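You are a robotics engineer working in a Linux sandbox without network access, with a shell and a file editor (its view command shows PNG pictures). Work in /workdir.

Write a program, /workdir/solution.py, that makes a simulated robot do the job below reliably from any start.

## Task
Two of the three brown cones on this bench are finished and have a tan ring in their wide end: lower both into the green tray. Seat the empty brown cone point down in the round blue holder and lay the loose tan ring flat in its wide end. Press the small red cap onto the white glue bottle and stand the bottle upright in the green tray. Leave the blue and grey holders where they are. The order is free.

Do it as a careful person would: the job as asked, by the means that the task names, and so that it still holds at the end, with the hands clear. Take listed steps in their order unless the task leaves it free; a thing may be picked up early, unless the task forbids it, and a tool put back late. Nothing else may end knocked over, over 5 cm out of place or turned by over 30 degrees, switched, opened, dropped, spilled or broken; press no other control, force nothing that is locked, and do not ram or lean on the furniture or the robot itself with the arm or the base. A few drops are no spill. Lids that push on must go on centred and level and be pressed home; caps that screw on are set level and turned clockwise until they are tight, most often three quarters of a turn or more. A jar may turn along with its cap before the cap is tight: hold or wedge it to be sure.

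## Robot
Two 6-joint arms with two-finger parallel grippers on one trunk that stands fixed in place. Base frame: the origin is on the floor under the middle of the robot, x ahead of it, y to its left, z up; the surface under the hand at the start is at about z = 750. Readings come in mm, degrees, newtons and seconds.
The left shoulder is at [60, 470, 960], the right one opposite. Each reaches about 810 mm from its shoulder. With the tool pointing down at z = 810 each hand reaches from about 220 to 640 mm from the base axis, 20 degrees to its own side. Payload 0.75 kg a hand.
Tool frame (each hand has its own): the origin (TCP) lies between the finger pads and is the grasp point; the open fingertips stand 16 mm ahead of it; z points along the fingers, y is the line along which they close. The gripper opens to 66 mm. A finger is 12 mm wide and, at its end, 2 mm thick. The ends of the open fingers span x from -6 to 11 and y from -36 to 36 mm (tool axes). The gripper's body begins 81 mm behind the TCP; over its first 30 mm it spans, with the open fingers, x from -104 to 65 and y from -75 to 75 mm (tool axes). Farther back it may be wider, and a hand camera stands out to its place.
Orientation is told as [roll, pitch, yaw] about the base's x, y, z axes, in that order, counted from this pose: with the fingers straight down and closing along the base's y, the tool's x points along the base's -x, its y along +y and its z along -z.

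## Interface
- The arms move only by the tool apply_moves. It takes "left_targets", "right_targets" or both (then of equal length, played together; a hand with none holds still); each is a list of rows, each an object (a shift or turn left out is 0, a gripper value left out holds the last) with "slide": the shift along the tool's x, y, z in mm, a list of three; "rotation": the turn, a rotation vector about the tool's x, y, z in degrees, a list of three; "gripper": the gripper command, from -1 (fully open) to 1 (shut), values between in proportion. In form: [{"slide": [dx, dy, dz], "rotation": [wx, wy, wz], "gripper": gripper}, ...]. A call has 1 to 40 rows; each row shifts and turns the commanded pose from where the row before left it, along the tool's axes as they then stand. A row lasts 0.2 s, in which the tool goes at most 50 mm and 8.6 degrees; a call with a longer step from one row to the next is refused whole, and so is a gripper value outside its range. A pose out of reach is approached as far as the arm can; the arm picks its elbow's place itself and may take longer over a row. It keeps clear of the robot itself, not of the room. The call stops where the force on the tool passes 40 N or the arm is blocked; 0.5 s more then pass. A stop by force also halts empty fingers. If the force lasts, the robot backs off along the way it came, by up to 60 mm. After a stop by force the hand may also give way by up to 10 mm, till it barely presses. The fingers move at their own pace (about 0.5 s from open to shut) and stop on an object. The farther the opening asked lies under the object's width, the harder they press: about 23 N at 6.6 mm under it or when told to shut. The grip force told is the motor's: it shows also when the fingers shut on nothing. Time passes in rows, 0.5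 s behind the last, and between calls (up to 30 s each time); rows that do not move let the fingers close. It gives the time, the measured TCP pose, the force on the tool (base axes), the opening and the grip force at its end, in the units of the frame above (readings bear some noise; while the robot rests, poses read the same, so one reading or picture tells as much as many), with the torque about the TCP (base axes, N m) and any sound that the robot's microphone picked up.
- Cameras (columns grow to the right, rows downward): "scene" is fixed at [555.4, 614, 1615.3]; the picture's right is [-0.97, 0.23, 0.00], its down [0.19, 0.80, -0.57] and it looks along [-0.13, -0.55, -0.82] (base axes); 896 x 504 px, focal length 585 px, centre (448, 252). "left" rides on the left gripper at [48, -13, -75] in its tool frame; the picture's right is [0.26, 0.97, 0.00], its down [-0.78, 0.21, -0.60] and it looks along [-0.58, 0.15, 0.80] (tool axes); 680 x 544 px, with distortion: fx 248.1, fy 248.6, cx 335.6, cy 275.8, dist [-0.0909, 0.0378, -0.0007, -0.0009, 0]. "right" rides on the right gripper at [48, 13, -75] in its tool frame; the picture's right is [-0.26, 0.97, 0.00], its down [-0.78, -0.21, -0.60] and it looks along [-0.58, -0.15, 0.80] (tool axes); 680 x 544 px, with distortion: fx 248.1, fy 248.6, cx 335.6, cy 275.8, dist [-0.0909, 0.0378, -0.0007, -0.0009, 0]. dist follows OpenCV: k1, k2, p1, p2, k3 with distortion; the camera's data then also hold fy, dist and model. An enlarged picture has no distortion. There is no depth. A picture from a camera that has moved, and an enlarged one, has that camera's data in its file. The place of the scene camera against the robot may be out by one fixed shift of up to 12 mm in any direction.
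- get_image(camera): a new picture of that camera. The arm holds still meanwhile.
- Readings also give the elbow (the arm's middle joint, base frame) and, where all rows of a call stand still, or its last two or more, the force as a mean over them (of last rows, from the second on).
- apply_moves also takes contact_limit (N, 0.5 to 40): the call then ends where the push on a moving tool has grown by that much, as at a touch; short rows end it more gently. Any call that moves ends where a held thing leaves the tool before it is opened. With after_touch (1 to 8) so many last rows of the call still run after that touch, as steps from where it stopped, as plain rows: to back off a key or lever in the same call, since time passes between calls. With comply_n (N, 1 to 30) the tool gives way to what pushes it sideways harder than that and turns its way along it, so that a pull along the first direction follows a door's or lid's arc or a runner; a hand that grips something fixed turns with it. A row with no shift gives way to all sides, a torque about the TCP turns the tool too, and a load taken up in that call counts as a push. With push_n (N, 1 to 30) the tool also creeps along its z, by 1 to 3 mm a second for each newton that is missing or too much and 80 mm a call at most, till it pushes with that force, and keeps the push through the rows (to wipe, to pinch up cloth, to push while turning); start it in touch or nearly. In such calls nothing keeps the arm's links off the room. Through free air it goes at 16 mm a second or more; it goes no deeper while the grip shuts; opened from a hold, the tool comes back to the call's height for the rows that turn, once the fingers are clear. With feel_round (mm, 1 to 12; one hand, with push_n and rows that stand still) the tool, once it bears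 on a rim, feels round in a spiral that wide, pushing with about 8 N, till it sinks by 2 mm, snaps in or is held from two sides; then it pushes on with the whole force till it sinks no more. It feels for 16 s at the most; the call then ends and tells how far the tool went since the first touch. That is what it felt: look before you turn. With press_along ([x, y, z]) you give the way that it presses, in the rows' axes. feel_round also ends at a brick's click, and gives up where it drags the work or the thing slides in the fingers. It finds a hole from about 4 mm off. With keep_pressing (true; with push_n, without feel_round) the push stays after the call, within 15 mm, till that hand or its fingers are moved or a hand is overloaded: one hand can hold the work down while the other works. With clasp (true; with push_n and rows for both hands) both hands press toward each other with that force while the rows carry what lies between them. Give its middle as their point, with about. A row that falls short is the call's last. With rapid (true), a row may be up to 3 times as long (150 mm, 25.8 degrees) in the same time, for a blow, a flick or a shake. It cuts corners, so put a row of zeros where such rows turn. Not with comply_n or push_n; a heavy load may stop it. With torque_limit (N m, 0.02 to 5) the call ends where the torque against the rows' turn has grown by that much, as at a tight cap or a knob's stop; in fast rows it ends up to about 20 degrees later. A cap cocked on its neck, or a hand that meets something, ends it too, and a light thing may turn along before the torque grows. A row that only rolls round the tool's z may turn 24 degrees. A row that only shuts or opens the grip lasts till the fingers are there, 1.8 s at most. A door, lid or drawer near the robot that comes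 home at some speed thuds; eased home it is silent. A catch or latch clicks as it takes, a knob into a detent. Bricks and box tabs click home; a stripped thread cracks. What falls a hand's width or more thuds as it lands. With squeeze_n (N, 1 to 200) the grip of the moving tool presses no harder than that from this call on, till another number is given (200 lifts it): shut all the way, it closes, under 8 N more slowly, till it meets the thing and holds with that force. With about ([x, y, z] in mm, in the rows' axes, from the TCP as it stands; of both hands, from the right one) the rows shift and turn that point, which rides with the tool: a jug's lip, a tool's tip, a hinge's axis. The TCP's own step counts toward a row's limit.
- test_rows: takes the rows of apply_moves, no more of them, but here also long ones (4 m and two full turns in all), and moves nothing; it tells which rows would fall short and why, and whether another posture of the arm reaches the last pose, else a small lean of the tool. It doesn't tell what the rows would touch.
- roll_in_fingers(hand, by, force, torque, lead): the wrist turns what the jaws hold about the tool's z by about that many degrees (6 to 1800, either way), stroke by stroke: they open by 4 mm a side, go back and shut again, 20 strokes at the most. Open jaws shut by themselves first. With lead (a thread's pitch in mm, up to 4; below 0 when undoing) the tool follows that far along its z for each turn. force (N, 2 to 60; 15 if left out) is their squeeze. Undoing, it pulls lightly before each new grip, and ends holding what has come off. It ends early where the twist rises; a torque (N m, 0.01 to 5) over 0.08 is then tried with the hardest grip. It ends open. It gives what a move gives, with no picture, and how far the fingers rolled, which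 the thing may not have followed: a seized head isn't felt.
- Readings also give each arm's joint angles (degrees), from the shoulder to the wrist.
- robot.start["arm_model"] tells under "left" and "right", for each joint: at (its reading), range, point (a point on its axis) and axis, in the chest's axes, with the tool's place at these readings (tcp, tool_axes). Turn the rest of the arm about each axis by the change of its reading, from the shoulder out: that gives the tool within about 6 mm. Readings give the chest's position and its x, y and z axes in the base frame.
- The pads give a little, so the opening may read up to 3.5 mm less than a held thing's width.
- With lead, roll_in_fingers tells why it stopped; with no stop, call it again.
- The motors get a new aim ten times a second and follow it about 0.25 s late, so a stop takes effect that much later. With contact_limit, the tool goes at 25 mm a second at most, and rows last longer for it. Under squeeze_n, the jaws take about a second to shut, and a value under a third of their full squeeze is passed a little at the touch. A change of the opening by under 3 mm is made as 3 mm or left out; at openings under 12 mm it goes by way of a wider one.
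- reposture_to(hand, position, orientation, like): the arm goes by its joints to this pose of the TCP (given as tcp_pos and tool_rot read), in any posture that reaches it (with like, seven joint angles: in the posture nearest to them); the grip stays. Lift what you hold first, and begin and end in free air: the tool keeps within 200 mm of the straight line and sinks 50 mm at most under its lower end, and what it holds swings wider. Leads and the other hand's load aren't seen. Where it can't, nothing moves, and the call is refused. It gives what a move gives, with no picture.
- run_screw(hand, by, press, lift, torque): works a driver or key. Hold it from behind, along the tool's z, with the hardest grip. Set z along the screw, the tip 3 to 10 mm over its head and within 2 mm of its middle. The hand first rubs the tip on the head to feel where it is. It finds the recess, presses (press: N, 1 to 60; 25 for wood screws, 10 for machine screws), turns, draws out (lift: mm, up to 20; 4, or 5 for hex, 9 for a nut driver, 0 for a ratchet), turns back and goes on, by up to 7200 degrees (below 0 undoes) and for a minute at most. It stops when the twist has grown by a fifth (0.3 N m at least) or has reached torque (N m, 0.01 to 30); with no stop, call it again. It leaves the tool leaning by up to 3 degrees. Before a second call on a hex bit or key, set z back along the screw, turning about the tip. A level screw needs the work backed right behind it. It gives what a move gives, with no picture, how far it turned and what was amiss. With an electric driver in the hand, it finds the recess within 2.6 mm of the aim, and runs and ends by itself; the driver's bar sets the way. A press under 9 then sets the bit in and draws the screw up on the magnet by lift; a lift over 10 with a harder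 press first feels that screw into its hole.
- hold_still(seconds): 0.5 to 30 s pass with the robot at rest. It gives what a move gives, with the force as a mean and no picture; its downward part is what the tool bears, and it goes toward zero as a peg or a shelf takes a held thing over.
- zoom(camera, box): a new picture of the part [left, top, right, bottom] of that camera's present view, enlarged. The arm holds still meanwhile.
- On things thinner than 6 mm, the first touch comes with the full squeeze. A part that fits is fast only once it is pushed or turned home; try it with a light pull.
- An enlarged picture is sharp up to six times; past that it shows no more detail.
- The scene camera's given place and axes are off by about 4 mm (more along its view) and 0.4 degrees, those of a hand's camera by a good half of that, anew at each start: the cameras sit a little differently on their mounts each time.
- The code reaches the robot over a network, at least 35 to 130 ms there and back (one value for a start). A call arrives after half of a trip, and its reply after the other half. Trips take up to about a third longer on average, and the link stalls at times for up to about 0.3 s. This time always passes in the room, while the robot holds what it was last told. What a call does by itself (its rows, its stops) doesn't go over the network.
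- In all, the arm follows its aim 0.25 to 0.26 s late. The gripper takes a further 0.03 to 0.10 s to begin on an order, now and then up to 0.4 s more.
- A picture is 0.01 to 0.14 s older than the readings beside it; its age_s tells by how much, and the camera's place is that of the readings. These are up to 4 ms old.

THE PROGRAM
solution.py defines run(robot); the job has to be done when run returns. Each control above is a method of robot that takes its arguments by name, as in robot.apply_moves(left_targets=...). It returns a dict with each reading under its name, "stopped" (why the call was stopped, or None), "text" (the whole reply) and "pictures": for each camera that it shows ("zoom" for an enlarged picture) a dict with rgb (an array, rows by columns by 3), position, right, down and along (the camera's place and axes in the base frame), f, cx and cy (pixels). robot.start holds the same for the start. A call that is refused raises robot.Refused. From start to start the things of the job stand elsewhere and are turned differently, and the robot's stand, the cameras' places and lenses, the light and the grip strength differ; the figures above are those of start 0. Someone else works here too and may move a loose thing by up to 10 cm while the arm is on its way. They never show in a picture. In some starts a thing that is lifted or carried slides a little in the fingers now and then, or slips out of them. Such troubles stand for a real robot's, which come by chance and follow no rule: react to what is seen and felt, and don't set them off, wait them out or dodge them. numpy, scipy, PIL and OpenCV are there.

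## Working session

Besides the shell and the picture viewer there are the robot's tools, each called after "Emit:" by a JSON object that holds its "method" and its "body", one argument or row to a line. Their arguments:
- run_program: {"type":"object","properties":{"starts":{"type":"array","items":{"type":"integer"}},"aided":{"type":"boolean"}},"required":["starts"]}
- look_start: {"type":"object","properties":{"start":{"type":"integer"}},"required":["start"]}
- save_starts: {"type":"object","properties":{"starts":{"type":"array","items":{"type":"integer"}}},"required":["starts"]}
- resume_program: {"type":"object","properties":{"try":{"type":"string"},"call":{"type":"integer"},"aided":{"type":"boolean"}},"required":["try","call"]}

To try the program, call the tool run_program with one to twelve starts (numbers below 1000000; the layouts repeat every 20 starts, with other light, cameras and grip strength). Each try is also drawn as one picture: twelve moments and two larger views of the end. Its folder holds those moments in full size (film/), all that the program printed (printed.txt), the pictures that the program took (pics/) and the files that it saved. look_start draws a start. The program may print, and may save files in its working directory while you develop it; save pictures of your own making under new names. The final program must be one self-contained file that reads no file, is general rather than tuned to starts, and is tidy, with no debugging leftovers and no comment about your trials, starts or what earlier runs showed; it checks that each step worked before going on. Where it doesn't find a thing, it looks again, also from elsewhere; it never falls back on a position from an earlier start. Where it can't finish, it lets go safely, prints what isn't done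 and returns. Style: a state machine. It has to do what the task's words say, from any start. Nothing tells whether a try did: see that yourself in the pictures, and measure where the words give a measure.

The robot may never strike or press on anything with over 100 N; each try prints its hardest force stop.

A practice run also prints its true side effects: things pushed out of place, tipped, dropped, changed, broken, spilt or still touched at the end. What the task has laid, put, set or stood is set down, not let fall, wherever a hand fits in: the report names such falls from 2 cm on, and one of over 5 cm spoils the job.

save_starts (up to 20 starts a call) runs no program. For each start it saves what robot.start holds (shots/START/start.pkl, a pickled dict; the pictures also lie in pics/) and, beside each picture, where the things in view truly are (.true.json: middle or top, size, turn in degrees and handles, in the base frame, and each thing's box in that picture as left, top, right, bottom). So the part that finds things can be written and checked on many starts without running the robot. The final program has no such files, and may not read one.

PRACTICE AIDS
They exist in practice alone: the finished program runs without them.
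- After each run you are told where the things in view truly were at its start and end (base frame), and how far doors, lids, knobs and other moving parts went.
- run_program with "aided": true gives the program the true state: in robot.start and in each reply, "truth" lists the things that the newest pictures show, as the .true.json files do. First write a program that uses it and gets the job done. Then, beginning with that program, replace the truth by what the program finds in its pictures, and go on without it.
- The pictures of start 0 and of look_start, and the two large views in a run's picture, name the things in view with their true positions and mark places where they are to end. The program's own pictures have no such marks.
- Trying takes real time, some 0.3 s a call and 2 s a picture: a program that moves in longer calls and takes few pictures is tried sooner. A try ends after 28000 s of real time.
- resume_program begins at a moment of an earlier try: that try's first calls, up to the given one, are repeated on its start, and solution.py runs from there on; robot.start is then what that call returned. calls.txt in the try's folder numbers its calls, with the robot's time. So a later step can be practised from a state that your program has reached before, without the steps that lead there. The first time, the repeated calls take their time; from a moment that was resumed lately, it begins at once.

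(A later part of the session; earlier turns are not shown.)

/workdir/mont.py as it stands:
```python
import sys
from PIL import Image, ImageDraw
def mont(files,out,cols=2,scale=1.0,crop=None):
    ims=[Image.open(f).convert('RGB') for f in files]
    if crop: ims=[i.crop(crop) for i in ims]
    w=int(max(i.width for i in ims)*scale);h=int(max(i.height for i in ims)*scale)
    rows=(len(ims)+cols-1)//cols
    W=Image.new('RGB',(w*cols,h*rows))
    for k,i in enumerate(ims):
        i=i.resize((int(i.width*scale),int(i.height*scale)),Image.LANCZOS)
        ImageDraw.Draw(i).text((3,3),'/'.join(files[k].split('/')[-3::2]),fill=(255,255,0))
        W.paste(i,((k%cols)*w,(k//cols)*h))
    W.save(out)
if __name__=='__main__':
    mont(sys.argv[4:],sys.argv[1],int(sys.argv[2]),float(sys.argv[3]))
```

```bash
cd /workdir; d=$(ls -d runs/* | tail -1); cut -c1-200 $d/printed.txt | sed 's/  */ /g' | head -70; ls $d/pics | grep -v json | tr '\n' ' '
```

```text
go right cmd [ 200. -250. 1150.] dp [-1.3 1.6 -0.1] q [ 67.1 -27.1 101. -12. 90.2 35.7] dq [ 0.6 0.3 -0.2 -0.3 0.2 0.9] None 1.8 66.0
go left cmd [480. 330. 880.] dp [ 0.1 -2.1 7.2] q [18.4 22.5 92.7 0.7 64.2 -1.7] dq [-0. -0.8 -0.1 0.7 0.3 -0.1] None 4.2 66.0
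grip left cmd [480. 330. 880.] dp [ 0.7 -1.6 6.4] q [18.3 22.5 92.7 0.7 64. -1.8] dq [-0.1 -0.8 -0.1 0.7 0.1 -0.2] None 5.1 66.0
grip left cmd [480. 330. 880.] dp [ 0.8 -1.5 6. ] q [18.3 22.6 92.8 0.7 63.9 -1.8] dq [-0.1 -0.7 -0. 0.7 0. -0.2] None 6.5 49.9
grip left cmd [480. 330. 880.] dp [ 0.3 -1.3 5.4] q [18.3 22.6 92.9 0.7 63.9 -1.8] dq [-0.1 -0.7 0.1 0.7 0. -0.2] None 8.2 32.9
grip left cmd [480. 330. 880.] dp [ 0.1 -1.2 5.1] q [18.3 22.6 92.9 0.7 63.9 -2.3] dq [-0.1 -0.7 0.1 0.7 0. -0.7] None 9.7 17.0
grip left cmd [480. 330. 880.] dp [ 0.2 -1. 4.7] q [18.3 22.6 92.9 0.7 63.9 -2.3] dq [-0.1 -0.7 0.1 0.7 0. -0.7] None 10.8 0.0
grip left cmd [480. 330. 880.] dp [-0.1 -0.9 4.6] q [18.3 22.6 92.9 0.7 63.9 -2.3] dq [-0.1 -0.7 0.1 0.7 0. -0.7] None 12.8 66.0
go left cmd [474. 251. 800.] dp [-3.3 1.1 4.5] q [27.7 34.3 90.3 0.7 55.6 7.4] dq [-0.2 -0.9 0.8 0.7 0.3 -0.5] None 14.3 66.0
go left cmd [444. 261. 800.] dp [-0.4 0.8 -7.8] q [ 30.9 22.7 122.6 -40. 8.1 50.5] dq [-0.2 1.3 -0.6 3.4 0.1 -2.2] None 16.1 66.0
go left cmd [614. 124. 900.] dp [0.3 0.8 4.9] q [32.1 50.2 43.7 -0.7 60.9 2.7] dq [-0.2 -0.4 -0.1 0.4 0.3 0.1] None 18.4 66.0
go left cmd [614. 124. 930.] dp [-0.1 0.9 -2.1] q [32.1 50.5 38.7 -0.6 66.2 2.6] dq [-0.2 0.2 -0. 0.5 0.2 0.1] None 19.3 66.0
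rep left cmd [571.5 178.7 880. ] dp [ -3.5 0.4 -26.9] q [ 22.6 36.5 105.3 -41.2 -34.2 27.4] dq [ 0.3 2.7 -0.2 0.1 0.7 0.2] None 22.1 66.0
go left cmd [585.4 164.4 830. ] dp [-4.6 3.7 -7.4] q [ 23.3 43.2 100.5 -37. -36.5 22.8] dq [-0.1 -0.1 0.9 -0.3 0.7 0.2] None 23.1 66.0
go left cmd [571.5 178.7 900. ] dp [ -3.3 -0.1 -26.5] q [ 22.5 33.8 105.5 -43.6 -33. 29.9] dq [ 0.2 2.8 -0.1 0.5 -0.1 -0.7] None 24.6 66.0
rep left cmd [344.4 52. 880. ] dp [ 0. 2.5 -19.9] q [ 69.2 28.9 121.2 53.8 -47.4 -27. ] dq [-0.2 2.5 -0.3 -0.2 0.1 0.3] None 27.2 66.0
go left cmd [344.4 52. 830. ] dp [-2. 5.1 -5.7] q [ 69.3 35.2 121.1 49.1 -51.7 -19.7] dq [-0.1 0.1 0.8 0.1 0.5 -0.1] None 28.3 66.0
go left cmd [344.4 52. 900. ] dp [ 0.3 1.9 -18.3] q [ 69.2 25.4 121.4 56. -45.7 -30.6] dq [-0.2 2.3 -0.1 -0.6 -0.1 0.4] None 29.5 66.0
rep left cmd [ 300. 250. 1050.] dp [ -1.2 -1.1 -14.3] q [ 45.1 -10.5 106.6 -3.9 77.3 25.5] dq [-0. 1.8 0.7 0.4 -0. -0.2] None 32.7 66.0
rep right cmd [ 346.4 -225. 900. ] dp [-1.1 1.1 -1. ] q [ 41. -4.6 142.4 8.2 -2.1 -7.7] dq [ 0.1 0.1 -0.3 -3.9 0.9 3.7] None 35.3 66.0
go right cmd [ 361.7 -212.1 820. ] dp [-6.3 -3.7 -2.9] q [ 40.9 14.1 142.1 1.2 -19.9 -0.5] dq [ 0.1 -0.5 0.8 -0.4 1.1 0.4] None 36.5 66.0
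go right cmd [ 346.4 -225. 900. ] dp [ -1.3 -2.1 -11. ] q [ 40.7 -3.1 142.8 8. -3.1 -7.5] dq [-0.2 1.6 0.1 -4.1 -0.1 3.9] None 37.9 66.0
rep right cmd [ 450. -150. 960.] dp [-2.5 -3.3 -7.2] q [41.6 13.1 98.7 -9.1 39.9 16.9] dq [-0.1 0.1 1. -0.1 -0.3 -0.1] None 39.6 66.0
go right cmd [ 452.5 -152.6 972.8] dp [ -3.4 -1.3 -14.8] q [41.3 13.2 97.3 -8.3 41.9 15.9] dq [ 0.2 1. 1.1 -0. -0.5 0.1] None 40.4 66.0
go right cmd [ 453.1 -155.9 975. ] dp [ -2.8 -0.9 -17.2] q [40.9 13.2 97.2 -8. 42.2 15.1] dq [ 0.2 1.4 0.9 -0.1 -0.4 -0.1] None 41.2 66.0
go right cmd [ 455.8 -154. 973.6] dp [ -3.3 -1.2 -11.7] q [40.9 13.2 96.6 -7.9 42.3 15.1] dq [ 0.2 0.7 0.9 -0. -0.3 -0. ] None 41.9 66.0
go right cmd [ 453.2 -155.2 973.7] dp [ -0.6 0.1 -11.6] q [40.9 13.2 96.5 -7.9 42.3 15.1] dq [ 0.1 1.2 0.1 0.1 -0.1 -0.2] None 42.8 66.0
go right cmd [ 406.7 -159.6 948.7] dp [ 0.8 -2.1 -16.4] q [ 44.7 9.3 107.9 -12.2 36.5 22.6] dq [-0.3 2. -0.2 0.5 0.3 -0.8] None 43.7 66.0
go right cmd [ 402.3 -162.8 946.8] dp [ -0. -2.2 -16.6] q [ 44.9 8.5 109.6 -12.7 35.7 23.3] dq [-0.3 2. 0.1 0.3 0.1 -0.5] None 44.5 66.0
go right cmd [ 403.2 -160.8 946.6] dp [ -1.7 -3.3 -16.3] q [ 45.1 8.5 109.6 -12.8 35.7 23.5] dq [-0.2 1.6 0.5 0.3 0. -0.5] None 45.3 66.0
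go right cmd [ 405.9 -162.1 947.3] dp [ -3.6 -2.9 -16.9] q [ 44.9 8.5 109.6 -12.7 35.7 23.1] dq [ 0.1 1.5 0.8 -0. -0.1 -0.2] None 46.1 66.0
go right cmd [ 424. -160.2 932.4] dp [-4. -3.5 -6.6] q [ 43.1 10.8 107.7 -11.7 34. 21. ] dq [-0. 0.2 0.9 0.1 0.3 -0.3] None 46.8 66.0
go right cmd [ 418.4 -163. 933.7] dp [ 0.5 -1.6 -10.6] q [ 43.1 10.9 108. -11.7 33.8 21.2] dq [-0.3 1.4 -0.1 0.4 0.2 -0.6] None 47.6 66.0
go right cmd [ 416.4 -163.4 933.4] dp [ 0.1 -2. -13.1] q [ 43.3 10.9 108.5 -12. 33.6 21.6] dq [-0.3 1.6 -0. 0.3 0.1 -0.5] None 48.4 66.0
go right cmd [ 417.5 -163. 934.1] dp [ -1.1 -2.4 -13.8] q [ 43.3 10.9 108.6 -12. 33.5 21.6] dq [-0.2 1.5 0.4 0.2 -0.2 -0.3] None 49.2 66.0
go right cmd [ 404.4 -165.5 949.8] dp [ 2.1 -1.5 -17.4] q [ 44.2 8.4 109.4 -12. 35.3 22.1] dq [-0.4 2.2 0.1 0.4 -0.7 -0.7] None 50.0 66.0
go right cmd [ 413.4 -173.1 958.9] dp [ -2.9 -1.3 -21.4] q [ 42.9 7.9 108.7 -10.6 37.1 19.4] dq [ 0.1 2.2 0.7 -0.1 -0.3 -0.1] None 50.8 66.0
go right cmd [ 416.1 -171.5 959.4] dp [ -3.2 -2.2 -18.3] q [ 42.7 7.8 108.1 -10.3 37.4 19. ] dq [ 0. 1.6 0.8 0.1 -0.2 -0.3] None 51.5 66.0
go right cmd [ 415.4 -168.6 963.3] dp [ -1.2 -3.7 -18. ] q [ 42.8 7.8 107.3 -10.3 38.2 19. ] dq [-0.3 1.7 0.8 0.2 -0.3 -0.6] None 52.3 66.0
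go right cmd [ 451.5 -142.3 970.5] dp [-4.9 -3.2 -7.6] q [42.5 13.3 96.4 -9.2 42.1 17.4] dq [ 0.2 -0.2 1.5 -0.1 -0.5 -0. ] None 53.3 66.0
go right cmd [ 444.2 -142.3 974.4] dp [ 0.7 -1.6 -12.1] q [42.8 13.4 96.2 -9.3 42.6 17.8] dq [-0.2 1.1 0.4 0.2 -0.4 -0.5] None 54.1 66.0
go right cmd [ 441.6 -141.6 975.3] dp [ 1.6 -1.4 -13.4] q [43. 13.4 96.2 -9.4 42.8 18.1] dq [-0.3 1.4 0.2 0.3 -0.3 -0.6] None 54.8 66.0
go right cmd [ 443. -143.9 974. ] dp [ -0.6 0. -13.4] q [43. 13.4 96.4 -9.4 42.8 18.1] dq [ 0. 1.5 0. 0.1 0.1 -0.2] None 55.8 66.0
go right cmd [ 434.3 -167.3 1000. ] dp [ 1.4 3. -17.4] q [41.5 8.8 98.4 -8. 45.4 15.4] dq [ 0.2 2.2 -0.2 -0.1 -0.2 0.1] None 56.8 66.0
go right cmd [ 431.3 -165.3 998.4] dp [ 1.2 -0.4 -18.2] q [41.6 8.6 99. -8. 45.4 15.7] dq [-0.2 2.1 0. 0.3 0. -0.4] None 57.5 66.0
go right cmd [ 434.5 -162.7 999.7] dp [ -1.4 -2.3 -17.6] q [41.6 8.6 98.7 -8. 45.7 15.7] dq [-0.2 1.5 0.9 0.2 -0.1 -0.3] None 58.3 66.0
go right cmd [ 430.1 -162.6 1000. ] dp [ 0.9 0.7 -17.1] q [42.2 8.6 98.6 -8.3 45.8 16.3] dq [-0. 2.1 0. 0.2 0. -0.3] None 59.1 66.0
go right cmd [ 450.2 -175. 1000. ] dp [ -4.1 -0.4 -11.9] q [39.2 8.5 97.8 -6.4 45.7 12.2] dq [ 0.3 0.6 1. -0.2 -0.1 0.1] None 59.9 66.0
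go right cmd [ 442.2 -178.9 1000. ] dp [ 0.1 0.4 -17. ] q [39.2 8.3 98.8 -6.3 45.7 12.2] dq [ 0. 2. -0.1 0.2 0.4 -0.3] None 60.6 66.0
go right cmd [ 442.3 -174.9 1000. ] dp [ -1.4 -2.2 -17.2] q [39.5 8.3 98.9 -6.5 45.7 12.7] dq [-0.1 1.5 0.6 0.2 0.2 -0.4] None 61.4 66.0
go right cmd [ 441.1 -175.7 997.8] dp [ 0.1 -0.6 -14.4] q [39.6 8.3 98.9 -6.6 45.4 12.8] dq [-0.1 1.7 -0. 0.2 0.4 -0.4] None 62.2 66.0
go right cmd [ 415.5 -163.1 1000. ] dp [ 2.4 -0.2 -17.6] q [ 43.3 6.8 101. -9.2 45.5 18. ] dq [-0.4 2.2 -0.2 0.4 0.1 -0.7] None 63.0 66.0
go right cmd [ 423.3 -167.6 1000. ] dp [ -2.2 -0.3 -17.7] q [ 42.5 6.8 101.1 -8.7 45.4 16.8] dq [ 0.1 1.8 0.6 -0. 0.1 -0.1] None 63.8 66.0
go right cmd [ 422.7 -164.4 999.1] dp [ -1.4 -3.5 -16.5] q [ 42.5 6.8 101. -8.7 45.4 16.8] dq [-0.3 1.4 0.7 0.3 0.1 -0.6] None 64.6 66.0
go right cmd [ 421.2 -163.9 1000. ] dp [ -0.9 -2.1 -16.9] q [ 42.8 6.7 101. -8.9 45.4 17.3] dq [-0.2 1.5 0.7 0.2 -0.1 -0.4] None 65.4 66.0
go right cmd [ 424.5 -175.7 973.2] dp [-1.4 -0.2 -8.6] q [ 41.4 6.7 105. -8.8 40.4 16.5] dq [ 0.1 0.9 0.1 -0. 0.3 -0.1] None 66.1 66.0
go right cmd [ 416.1 -172.6 979.1] dp [ 1.8 -0.9 -16.9] q [ 42.2 6.7 105.4 -9.3 40.6 17.6] dq [-0.3 2. 0.2 0.2 -0.5 -0.5] None 66.9 66.0
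go right cmd [ 415.7 -174.8 980.9] dp [ 0.6 1.1 -17.4] q [ 42.4 6.4 105.5 -9.3 40.9 17.7] dq [ 0.1 2.1 0.1 0. -0.4 -0. ] None 67.7 66.0
go right cmd [ 413.2 -176.2 982.1] dp [ 0.8 0.6 -17.1] q [ 42.4 5.7 106.1 -9.3 40.9 17.7] dq [-0. 2. 0.2 0.1 -0.5 -0.2] None 68.5 66.0
go right cmd [ 400. -168.5 970.5] dp [ 0.1 -1.9 -16. ] q [ 44.5 5.6 108.4 -11.3 39.7 21.4] dq [-0.3 1.9 0.2 0.3 0.2 -0.5] None 69.3 66.0
go right cmd [ 400.7 -168.9 971.7] dp [ -1.1 -1.3 -17.2] q [ 44.6 5.5 108.5 -11.4 39.6 21.5] dq [-0.1 1.9 0.5 0. -0.1 -0.1] None 70.0 66.0
go right cmd [ 402. -170.5 974.5] dp [ -3. -0.6 -19. ] q [ 44.6 5.3 108.5 -11.2 39.9 21.1] dq [ 0.3 1.9 0.8 -0.1 -0.2 0.1] None 70.8 66.0
go right cmd [ 403.5 -168.8 976.9] dp [ -3.7 -1.7 -18.9] q [ 44.5 5.3 108. -11.1 40.4 21. ] dq [ 0.1 1.6 1. -0.1 -0.3 0.1] None 71.6 66.0
000_left.png 000_right.png 000_scene.png 005_left.png 006_zoom.png 008_left.png 009_zoom.png 011_left.png 012_zoom.png 014_left.png 015_zoom.png 018_left.png 019_zoom.png 021_left.png 022_zoom.png 024_left.png 025_zoom.png 028_left.png 029_zoom.png 031_left.png 032_zoom.png 036_left.png 038_left.png 039_zoom.png 040_scene.png 041_zoom.png 044_left.png 046_left.png 048_zoom.png 049_scene.png 054_right.png 056_right.png 057_zoom.png 058_scene.png 
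```

```bash
cd /workdir; python3 mont.py pics/m.png 4 0.68 runs/004_start5/pics/{006,012,019,025,029,032}_zoom.png runs/004_start5/pics/{036,038,046}_left.png runs/004_start5/pics/048_zoom.png runs/004_start5/pics/056_right.png runs/004_start5/pics/057_zoom.png
```

```text
(no output)
```

View /workdir/pics/m.png

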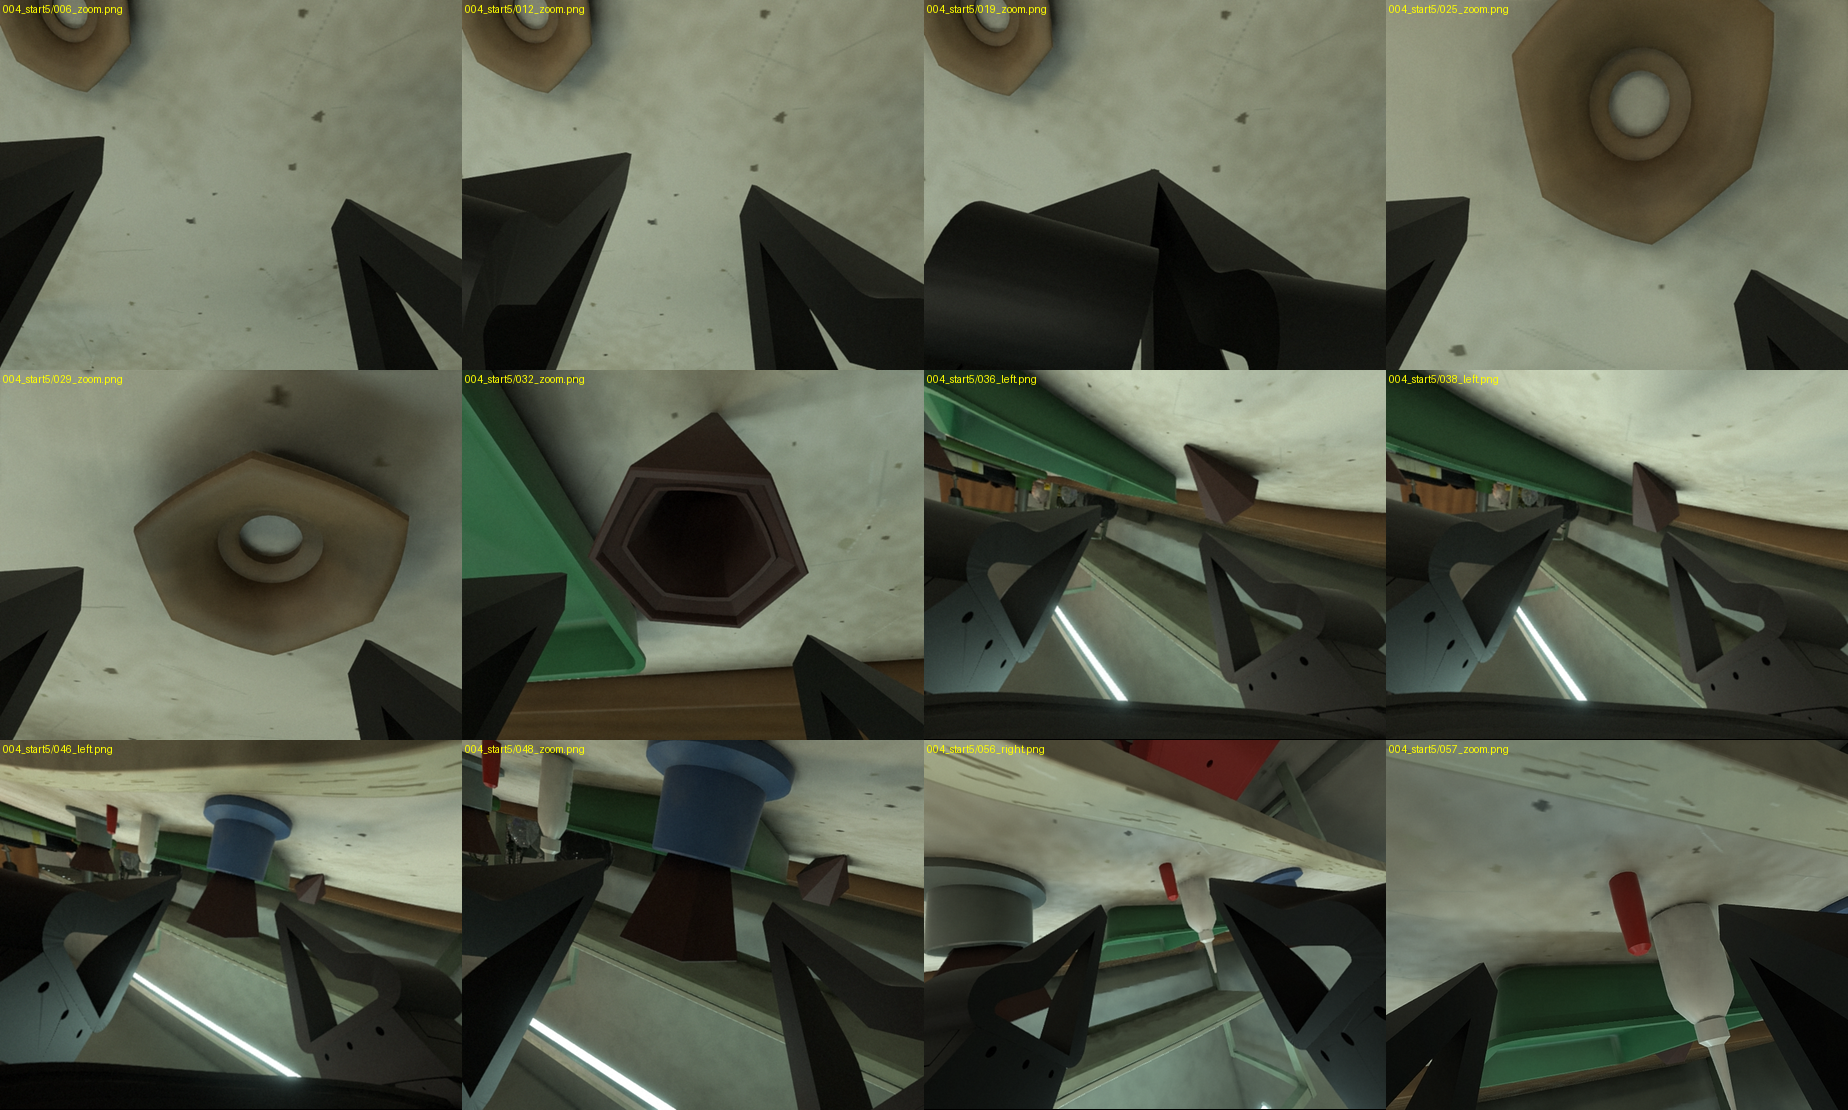

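```bash
cd /workdir; cat > t3.py <<'E'
import json,numpy as np,cv2
def load(p):
    c=json.load(open(p+'.json')); c['rgb']=cv2.imread(p+'.png')[...,::-1]; return c
out=[]
def rect(c,ctr,w,h0,h1,s=0.2):
    C=np.array(c['position']);Rc=np.array([c['right'],c['down'],c['along']])
    d=np.array(ctr)-C; d[2]=0; d/=np.linalg.norm(d); e=np.array([d[1],-d[0],0])
    a,z=np.meshgrid(np.arange(-w,w,s),np.arange(h1,h0,-s))
    P=np.array(ctr)+a[...,None]*e+z[...,None]*np.array([0,0,1])
    Q=(P-C)@Rc.T
    u=(c['f']*Q[...,0]/Q[...,2]+c['cx']).astype(np.float32);v=(c['f']*Q[...,1]/Q[...,2]+c['cy']).astype(np.float32)
    im=cv2.remap(np.ascontiguousarray(c['rgb']),u,v,cv2.INTER_CUBIC)
    im=(255*(im/255.)**0.7).astype(np.uint8)
    for zz in range(-30,h1,10):
        y=int((h1-zz)/s); cv2.line(im,(0,y),(12,y),(255,0,0),1); cv2.putText(im,str(zz),(14,y+4),0,0.4,(255,255,0))
        for aa in range(-50,60,10): cv2.circle(im,(int((aa+w)/s),y),1,(255,0,0),-1)
    print(np.degrees(np.arctan2(C[2]-ctr[2]-50,np.hypot(*(C-ctr)[:2]))))
    return im
for i,ctr,w in [(1,(405,17,750),55),(3,(634,114,750),55),(5,(422,-131,750),35),(6,(400,-180,750),25)]:
    out.append(rect(load(f'runs/002_start5/pics/00{i}_zoom'),np.array(ctr,float),w,-45,135))
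cv2.imwrite('pics/m.png',np.hstack(out)[...,::-1])
E
python3 t3.py
```

```text
40.173013055642585
34.3352492162562
46.224782209152075
48.963092008624
```

View /workdir/pics/m.png

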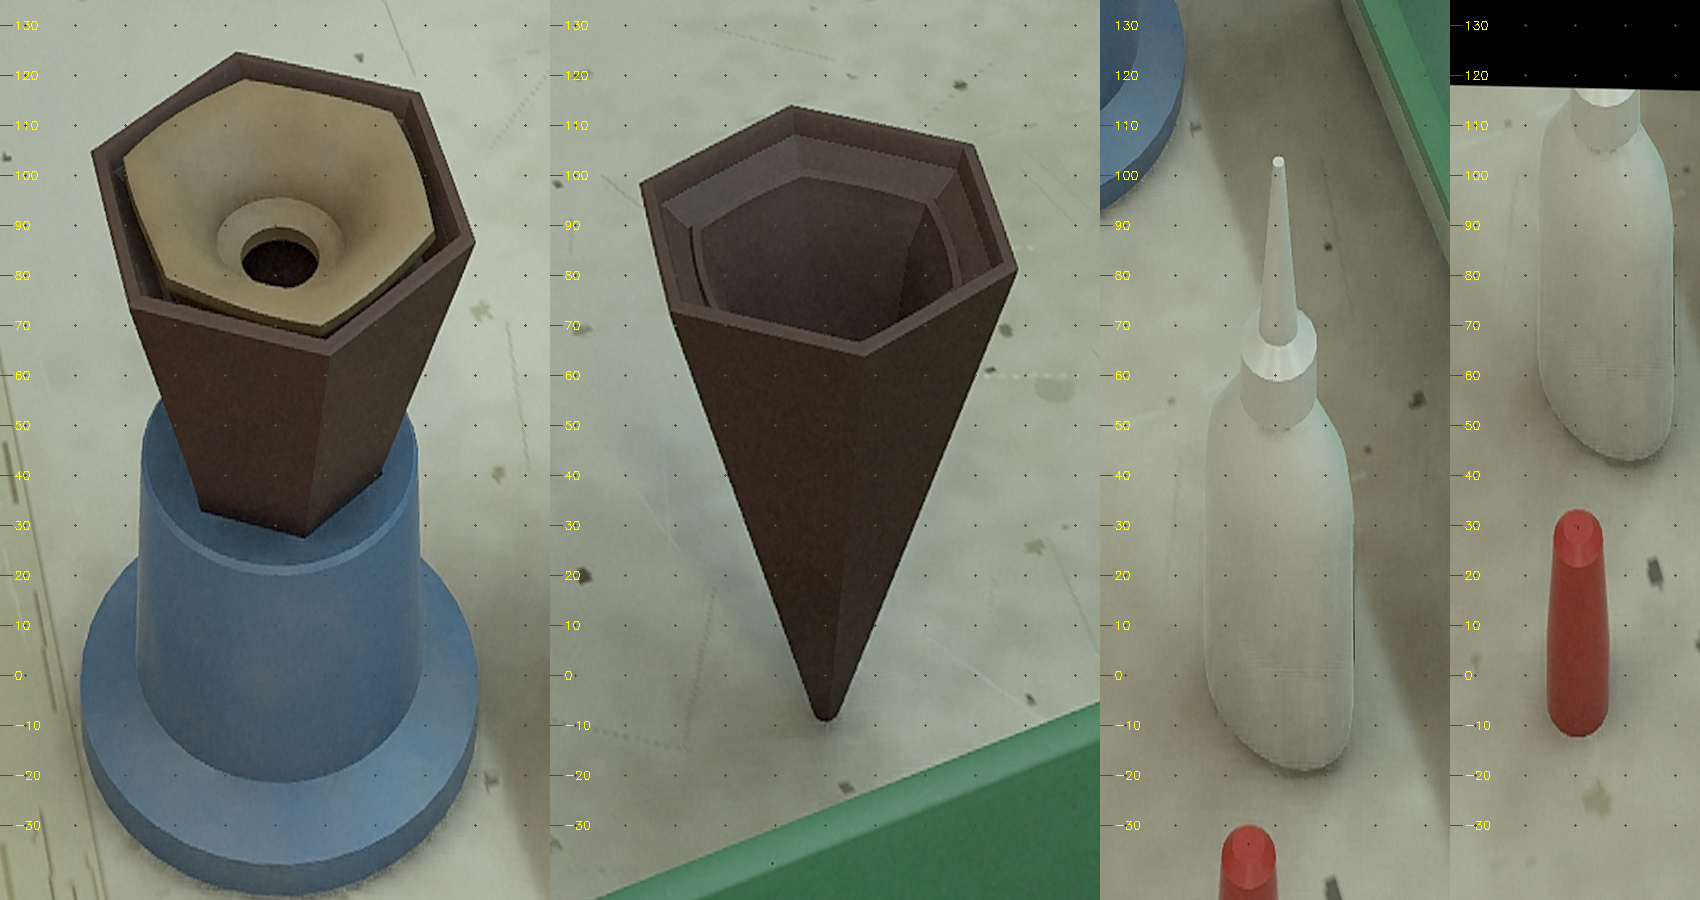

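```bash
mkdir -p /workdir/src; cd /workdir; cat > src/a_geometry.py <<'E'
import itertools

import cv2
import numpy as np
from scipy.spatial import ConvexHull
from scipy.spatial.transform import Rotation

# ---------------------------------------------------------------- geometry
# Lengths are in mm and angles in degrees. A pose is a 4 x 4 matrix.

BENCH_Z = 750.0
UP = np.array([0.0, 0.0, 1.0])
FINGERS_DOWN = np.diag([-1.0, 1.0, -1.0])


def unit(v):
    return v / np.maximum(np.linalg.norm(v, axis=-1, keepdims=True), 1e-12)


def wrap(angle, period=360.0):
    return (angle + period / 2) % period - period / 2


def rot_y(angle):
    c, s = np.cos(np.radians(angle)), np.sin(np.radians(angle))
    return np.array([[c, 0, s], [0, 1.0, 0], [-s, 0, c]])


def rot_z(angle):
    c, s = np.cos(np.radians(angle)), np.sin(np.radians(angle))
    return np.array([[c, -s, 0], [s, c, 0], [0, 0, 1.0]])


def from_rotvec(v):
    return cv2.Rodrigues(np.radians(np.asarray(v, float)))[0]


def to_rotvec(R):
    return Rotation.from_matrix(R).as_rotvec(degrees=True)


def pose(position=(0, 0, 0), R=None):
    T = np.eye(4)
    T[:3, 3] = position
    if R is not None:
        T[:3, :3] = R
    return T


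def inverse(T):
    return pose(-T[:3, :3].T @ T[:3, 3], T[:3, :3].T)


def apply(T, points):
    return np.asarray(points, float) @ T[:3, :3].T + T[:3, 3]


def shifted(T, shift):
    return pose(T[:3, 3] + shift, T[:3, :3])


def nudged(T, step, pivot=None):
    """T shifted by step[:3] and turned by the rotation vector step[3:] about the pivot."""
    pivot = T[:3, 3] if pivot is None else pivot
    R = from_rotvec(step[3:])
    return pose(pivot + R @ (T[:3, 3] - pivot) + step[:3], R @ T[:3, :3])


def difference(A, B):
    """The shift and rotation vector that take pose B to pose A."""
    return np.r_[A[:3, 3] - B[:3, 3], to_rotvec(A[:3, :3] @ B[:3, :3].T)]


def between(A, B, mm, degrees):
    """Poses on the straight way from A (left out) to B, in steps no longer than those given."""
    d = difference(B, A)
    n = max(1, int(np.ceil(max(np.linalg.norm(d[:3]) / mm, np.linalg.norm(d[3:]) / degrees))))
    return [nudged(A, d * k / n) for k in range(1, n + 1)]


def bearing(v):
    return np.degrees(np.arctan2(v[1], v[0]))


def tilt(T):
    """How far the pose's z axis leans from the vertical."""
    return np.degrees(np.arccos(np.clip(T[2, 2], -1, 1)))


def level(heading):
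    return rot_z(heading)[:, 0]


def aim(heading, dip):
    """Tool axes with the jaws level and the fingers pointing along the heading, dip below level."""
    return rot_z(heading) @ rot_y(dip - 90) @ FINGERS_DOWN


E
cat > src/b_shapes.py <<'E'
# ---------------------------------------------------------------- shapes
# Each thing is a few convex parts, with its origin under its middle and z along its axis.


class Part:
    """A convex body of one colour."""

    def __init__(self, colour, *loops):
        self.colour = colour
        self.points = np.vstack(loops)
        hull = ConvexHull(self.points)
        self.planes = np.unique(hull.equations.round(5), axis=0)
        self.centre = (self.points.max(0) + self.points.min(0)) / 2
        self.radius = np.linalg.norm(self.points - self.centre, axis=1).max()
        ends, sides = [], []
        for face, others in enumerate(hull.neighbors):
            for corner, other in enumerate(others):
                if other > face and hull.equations[face, :3] @ hull.equations[other, :3] < 1 - 1e-7:
                    ends.append(self.points[np.delete(hull.simplices[face], corner)])
                    sides.append(hull.equations[[face, other]])
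        self.ends, self.sides = np.array(ends), np.array(sides)

    def outline(self, eye):
        """The edges that bound the part as seen from the eye, and their outward directions."""
        facing = self.sides[..., :3] @ eye + self.sides[..., 3] > 0
        rim = facing[:, 0] != facing[:, 1]
        ends = self.ends[rim]
        out = unit(np.cross(ends[:, 0] - eye, ends[:, 1] - eye))
        return ends, out * np.sign(((ends[:, 0] - self.centre) * out).sum(1))[:, None]

    def entry(self, eye, rays):
        """Where each ray from the eye enters the part, in ray lengths; infinite if it misses."""
        result = np.full(len(rays), np.inf)
        near = np.linalg.norm(np.cross(unit(rays), self.centre - eye), axis=1) < self.radius
        if near.any():
            rate = rays[near] @ self.planes[:, :3].T
            rate[np.abs(rate) < 1e-9] = 1e-9
            t = -(self.planes[:, :3] @ eye + self.planes[:, 3]) / rate
            first, last = np.where(rate < 0, t, 0).max(1), np.where(rate > 0, t, np.inf).min(1)
            result[near] = np.where(first < last, first, np.inf)
        return result

    def gap(self, points):
        """A lower bound of the distance from each point to the part."""
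        return (points @ self.planes[:, :3].T + self.planes[:, 3]).max(1)


def loop(radius, z, n=24):
    a = np.arange(n) * 2 * np.pi / n
    return np.c_[radius * np.cos(a), radius * np.sin(a), np.full(n, float(z))]


def rounded(half_x, half_y, corner, z):
    arcs = [np.array([sx * (half_x - corner), sy * (half_y - corner), z]) + corner * level(start + a)
            for sx, sy, start in ((1, 1, 0), (-1, 1, 90), (-1, -1, 180), (1, -1, 270))
            for a in (0, 22.5, 45, 67.5, 90)]
    return np.array(arcs)


def bulged(corner, flat, corner_z, flat_z):
    """A hexagon whose sides bow a little."""
    corners = loop(corner, corner_z, 6)
    points = []
    for k, t in itertools.product(range(6), (0, 0.25, 0.5, 0.75)):
        bow = (flat - corner * np.cos(np.pi / 6)) * level(60 * k + 30) + (flat_z - corner_z) * UP
        points.append((1 - t) * corners[k] + t * corners[(k + 1) % 6] + 4 * t * (1 - t) * bow)
    return np.array(points)


E
cat > dims.py <<'E'
from lib import *
D=dict(cR=39.5,cH=98.5,cr=2.4,cz=0.0, hB=40,hb=7,h1=28.8,h2=27.8,hH=52,
 tX=125,tY=150,tC=15,tH=50,tL=45,tx=113,ty=138,tc=12,
 rC=32.5,rF=29.3,rZ=15,rFz=15.5,rT=2.5,rb=13,rh=7.7,rhz=3,
 k0=6.3,k1=6.3,kz1=10,k2=5.0,kz2=31,k3=2.8,kH=34,
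 bX=17,bY=11,bC=9,bz=42,bX2=14,bY2=9.8,bz2=52,bN=6.5,bz3=61,cl=7.6,cz0=63,cz1=72,n0=4.0,nz0=77,n1=1.2,bH=108)
def build(D):
    g=type('g',(),D)
    top=bulged(g.rC,g.rF,g.rZ,g.rFz)
    return dict(
     cone=Shape([Part('brown',loop(g.cr,g.cz,6),loop(g.cR,g.cH,6))]),
     blue=Shape([Part('blue',loop(g.hB,0,32),loop(g.hB,g.hb,32)),Part('blue',loop(g.h1,g.hb,32),loop(g.h2,g.hH,32))]),
     grey=Shape([Part('grey',loop(g.hB,0,32),loop(g.hB,g.hb,32)),Part('grey',loop(g.h1,g.hb,32),loop(g.h2,g.hH,32))]),
     tray=Shape([Part('green',rounded(g.tX,g.tY,g.tC,g.tH),rounded(g.tX,g.tY,g.tC,g.tL)),Part('green',rounded(g.tx,g.ty,g.tc,0),rounded(g.tx+4,g.ty+4,g.tc,g.tL))]),
     ring=Shape([Part('tan',top,top-[0,0,g.rT],loop(g.rb,0))],hole=(loop(g.rh,0),loop(g.rh,g.rhz))),
     cap=Shape([Part('red',loop(g.k0,0,16),loop(g.k1,g.kz1,16),loop(g.k2,g.kz2,16),loop(g.k3,g.kH,16))]),
     bottle=Shape([Part('white',rounded(g.bX-1.5,g.bY-1.5,g.bC-1.5,0),rounded(g.bX,g.bY,g.bC,3),rounded(g.bX,g.bY,g.bC,g.bz),rounded(g.bX2,g.bY2,g.bC-.5,g.bz2),loop(g.bN,g.bz3,16)),
                   Part('white',loop(g.cl,g.cz0,16),loop(g.cl,g.cz1,16),loop(g.n0,g.nz0,16)),Part('white',loop(g.n0,g.nz0,12),loop(g.n1,g.bH,12))]))
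E
cat > t4.py <<'E'
import pickle,json,numpy as np,cv2
# colour statistics at hand-picked spots of the things, relative to the bench
def proj(c,p):
    d=np.array(p)-c['position']; return np.array([c['cx']+c['f']*d@c['right']/(d@c['along']), c['cy']+c['f']*d@c['down']/(d@c['along'])])
for s in range(0,20):
    d=pickle.load(open(f'shots/{s}/start.pkl','rb'))
    o=[]
    for cam in ('scene','left','right'):
        im=cv2.blur(d['pictures'][cam]['rgb'],(5,5)).reshape(-1,3).astype(float)+1
        L=np.log(im); a=L[:,0]-L[:,1]; b=L[:,2]-L[:,1]
        m=(abs(a)<0.2)&(abs(b+0.08)<0.25)&(im[:,1]>90)&(im.max(1)<235)
        o.append('%s %.2f %.2f %3d'%(cam,np.median(a[m]),np.median(b[m]),np.percentile(im[m,1],60)))
    print(s,*o,sep=' | ')
E
python3 t4.py; python3 mont.py pics/m.png 4 0.68 shots/{1,2,3,4,6,7}/pics/000_{left,right}.png
```

```text
0 | scene -0.03 -0.10 166 | left -0.04 -0.10 160 | right -0.03 -0.13 173
1 | scene -0.03 -0.07 153 | left -0.02 -0.10 166 | right -0.02 -0.08 185
2 | scene -0.01 -0.09 164 | left -0.05 -0.10 170 | right 0.01 -0.13 172
3 | scene -0.03 -0.12 177 | left 0.00 -0.08 176 | right -0.03 -0.07 171
4 | scene -0.05 -0.10 166 | left -0.06 -0.12 166 | right -0.08 -0.08 197
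5 | scene -0.06 -0.15 166 | left -0.03 -0.17 174 | right -0.02 -0.17 156
6 | scene -0.02 -0.13 159 | left 0.01 -0.14 147 | right 0.08 -0.15 166
7 | scene -0.02 -0.12 165 | left -0.06 -0.09 169 | right 0.00 -0.10 145
8 | scene -0.02 -0.12 171 | left -0.04 -0.11 156 | right -0.01 -0.12 171
9 | scene -0.02 -0.08 198 | left -0.08 -0.05 183 | right -0.01 -0.10 192
10 | scene -0.04 -0.10 176 | left -0.04 -0.10 159 | right -0.02 -0.10 178
11 | scene 0.00 -0.09 158 | left -0.03 -0.08 147 | right 0.00 -0.09 168
12 | scene -0.04 -0.07 149 | left -0.02 -0.10 154 | right -0.03 -0.09 168
13 | scene -0.05 -0.07 161 | left -0.04 -0.08 169 | right 0.00 -0.08 158
14 | scene 0.02 -0.14 160 | left 0.00 -0.16 174 | right 0.06 -0.17 163
15 | scene -0.03 -0.10 143 | left -0.01 -0.09 170 | right -0.04 -0.06 206
16 | scene -0.01 -0.06 171 | left -0.04 -0.08 175 | right 0.00 -0.09 193
17 | scene -0.06 -0.10 157 | left -0.07 -0.11 153 | right -0.01 -0.13 154
18 | scene -0.01 -0.13 179 | left 0.01 -0.14 145 | right 0.01 -0.11 184
19 | scene 0.01 -0.11 169 | left -0.05 -0.10 165 | right 0.03 -0.15 178
```

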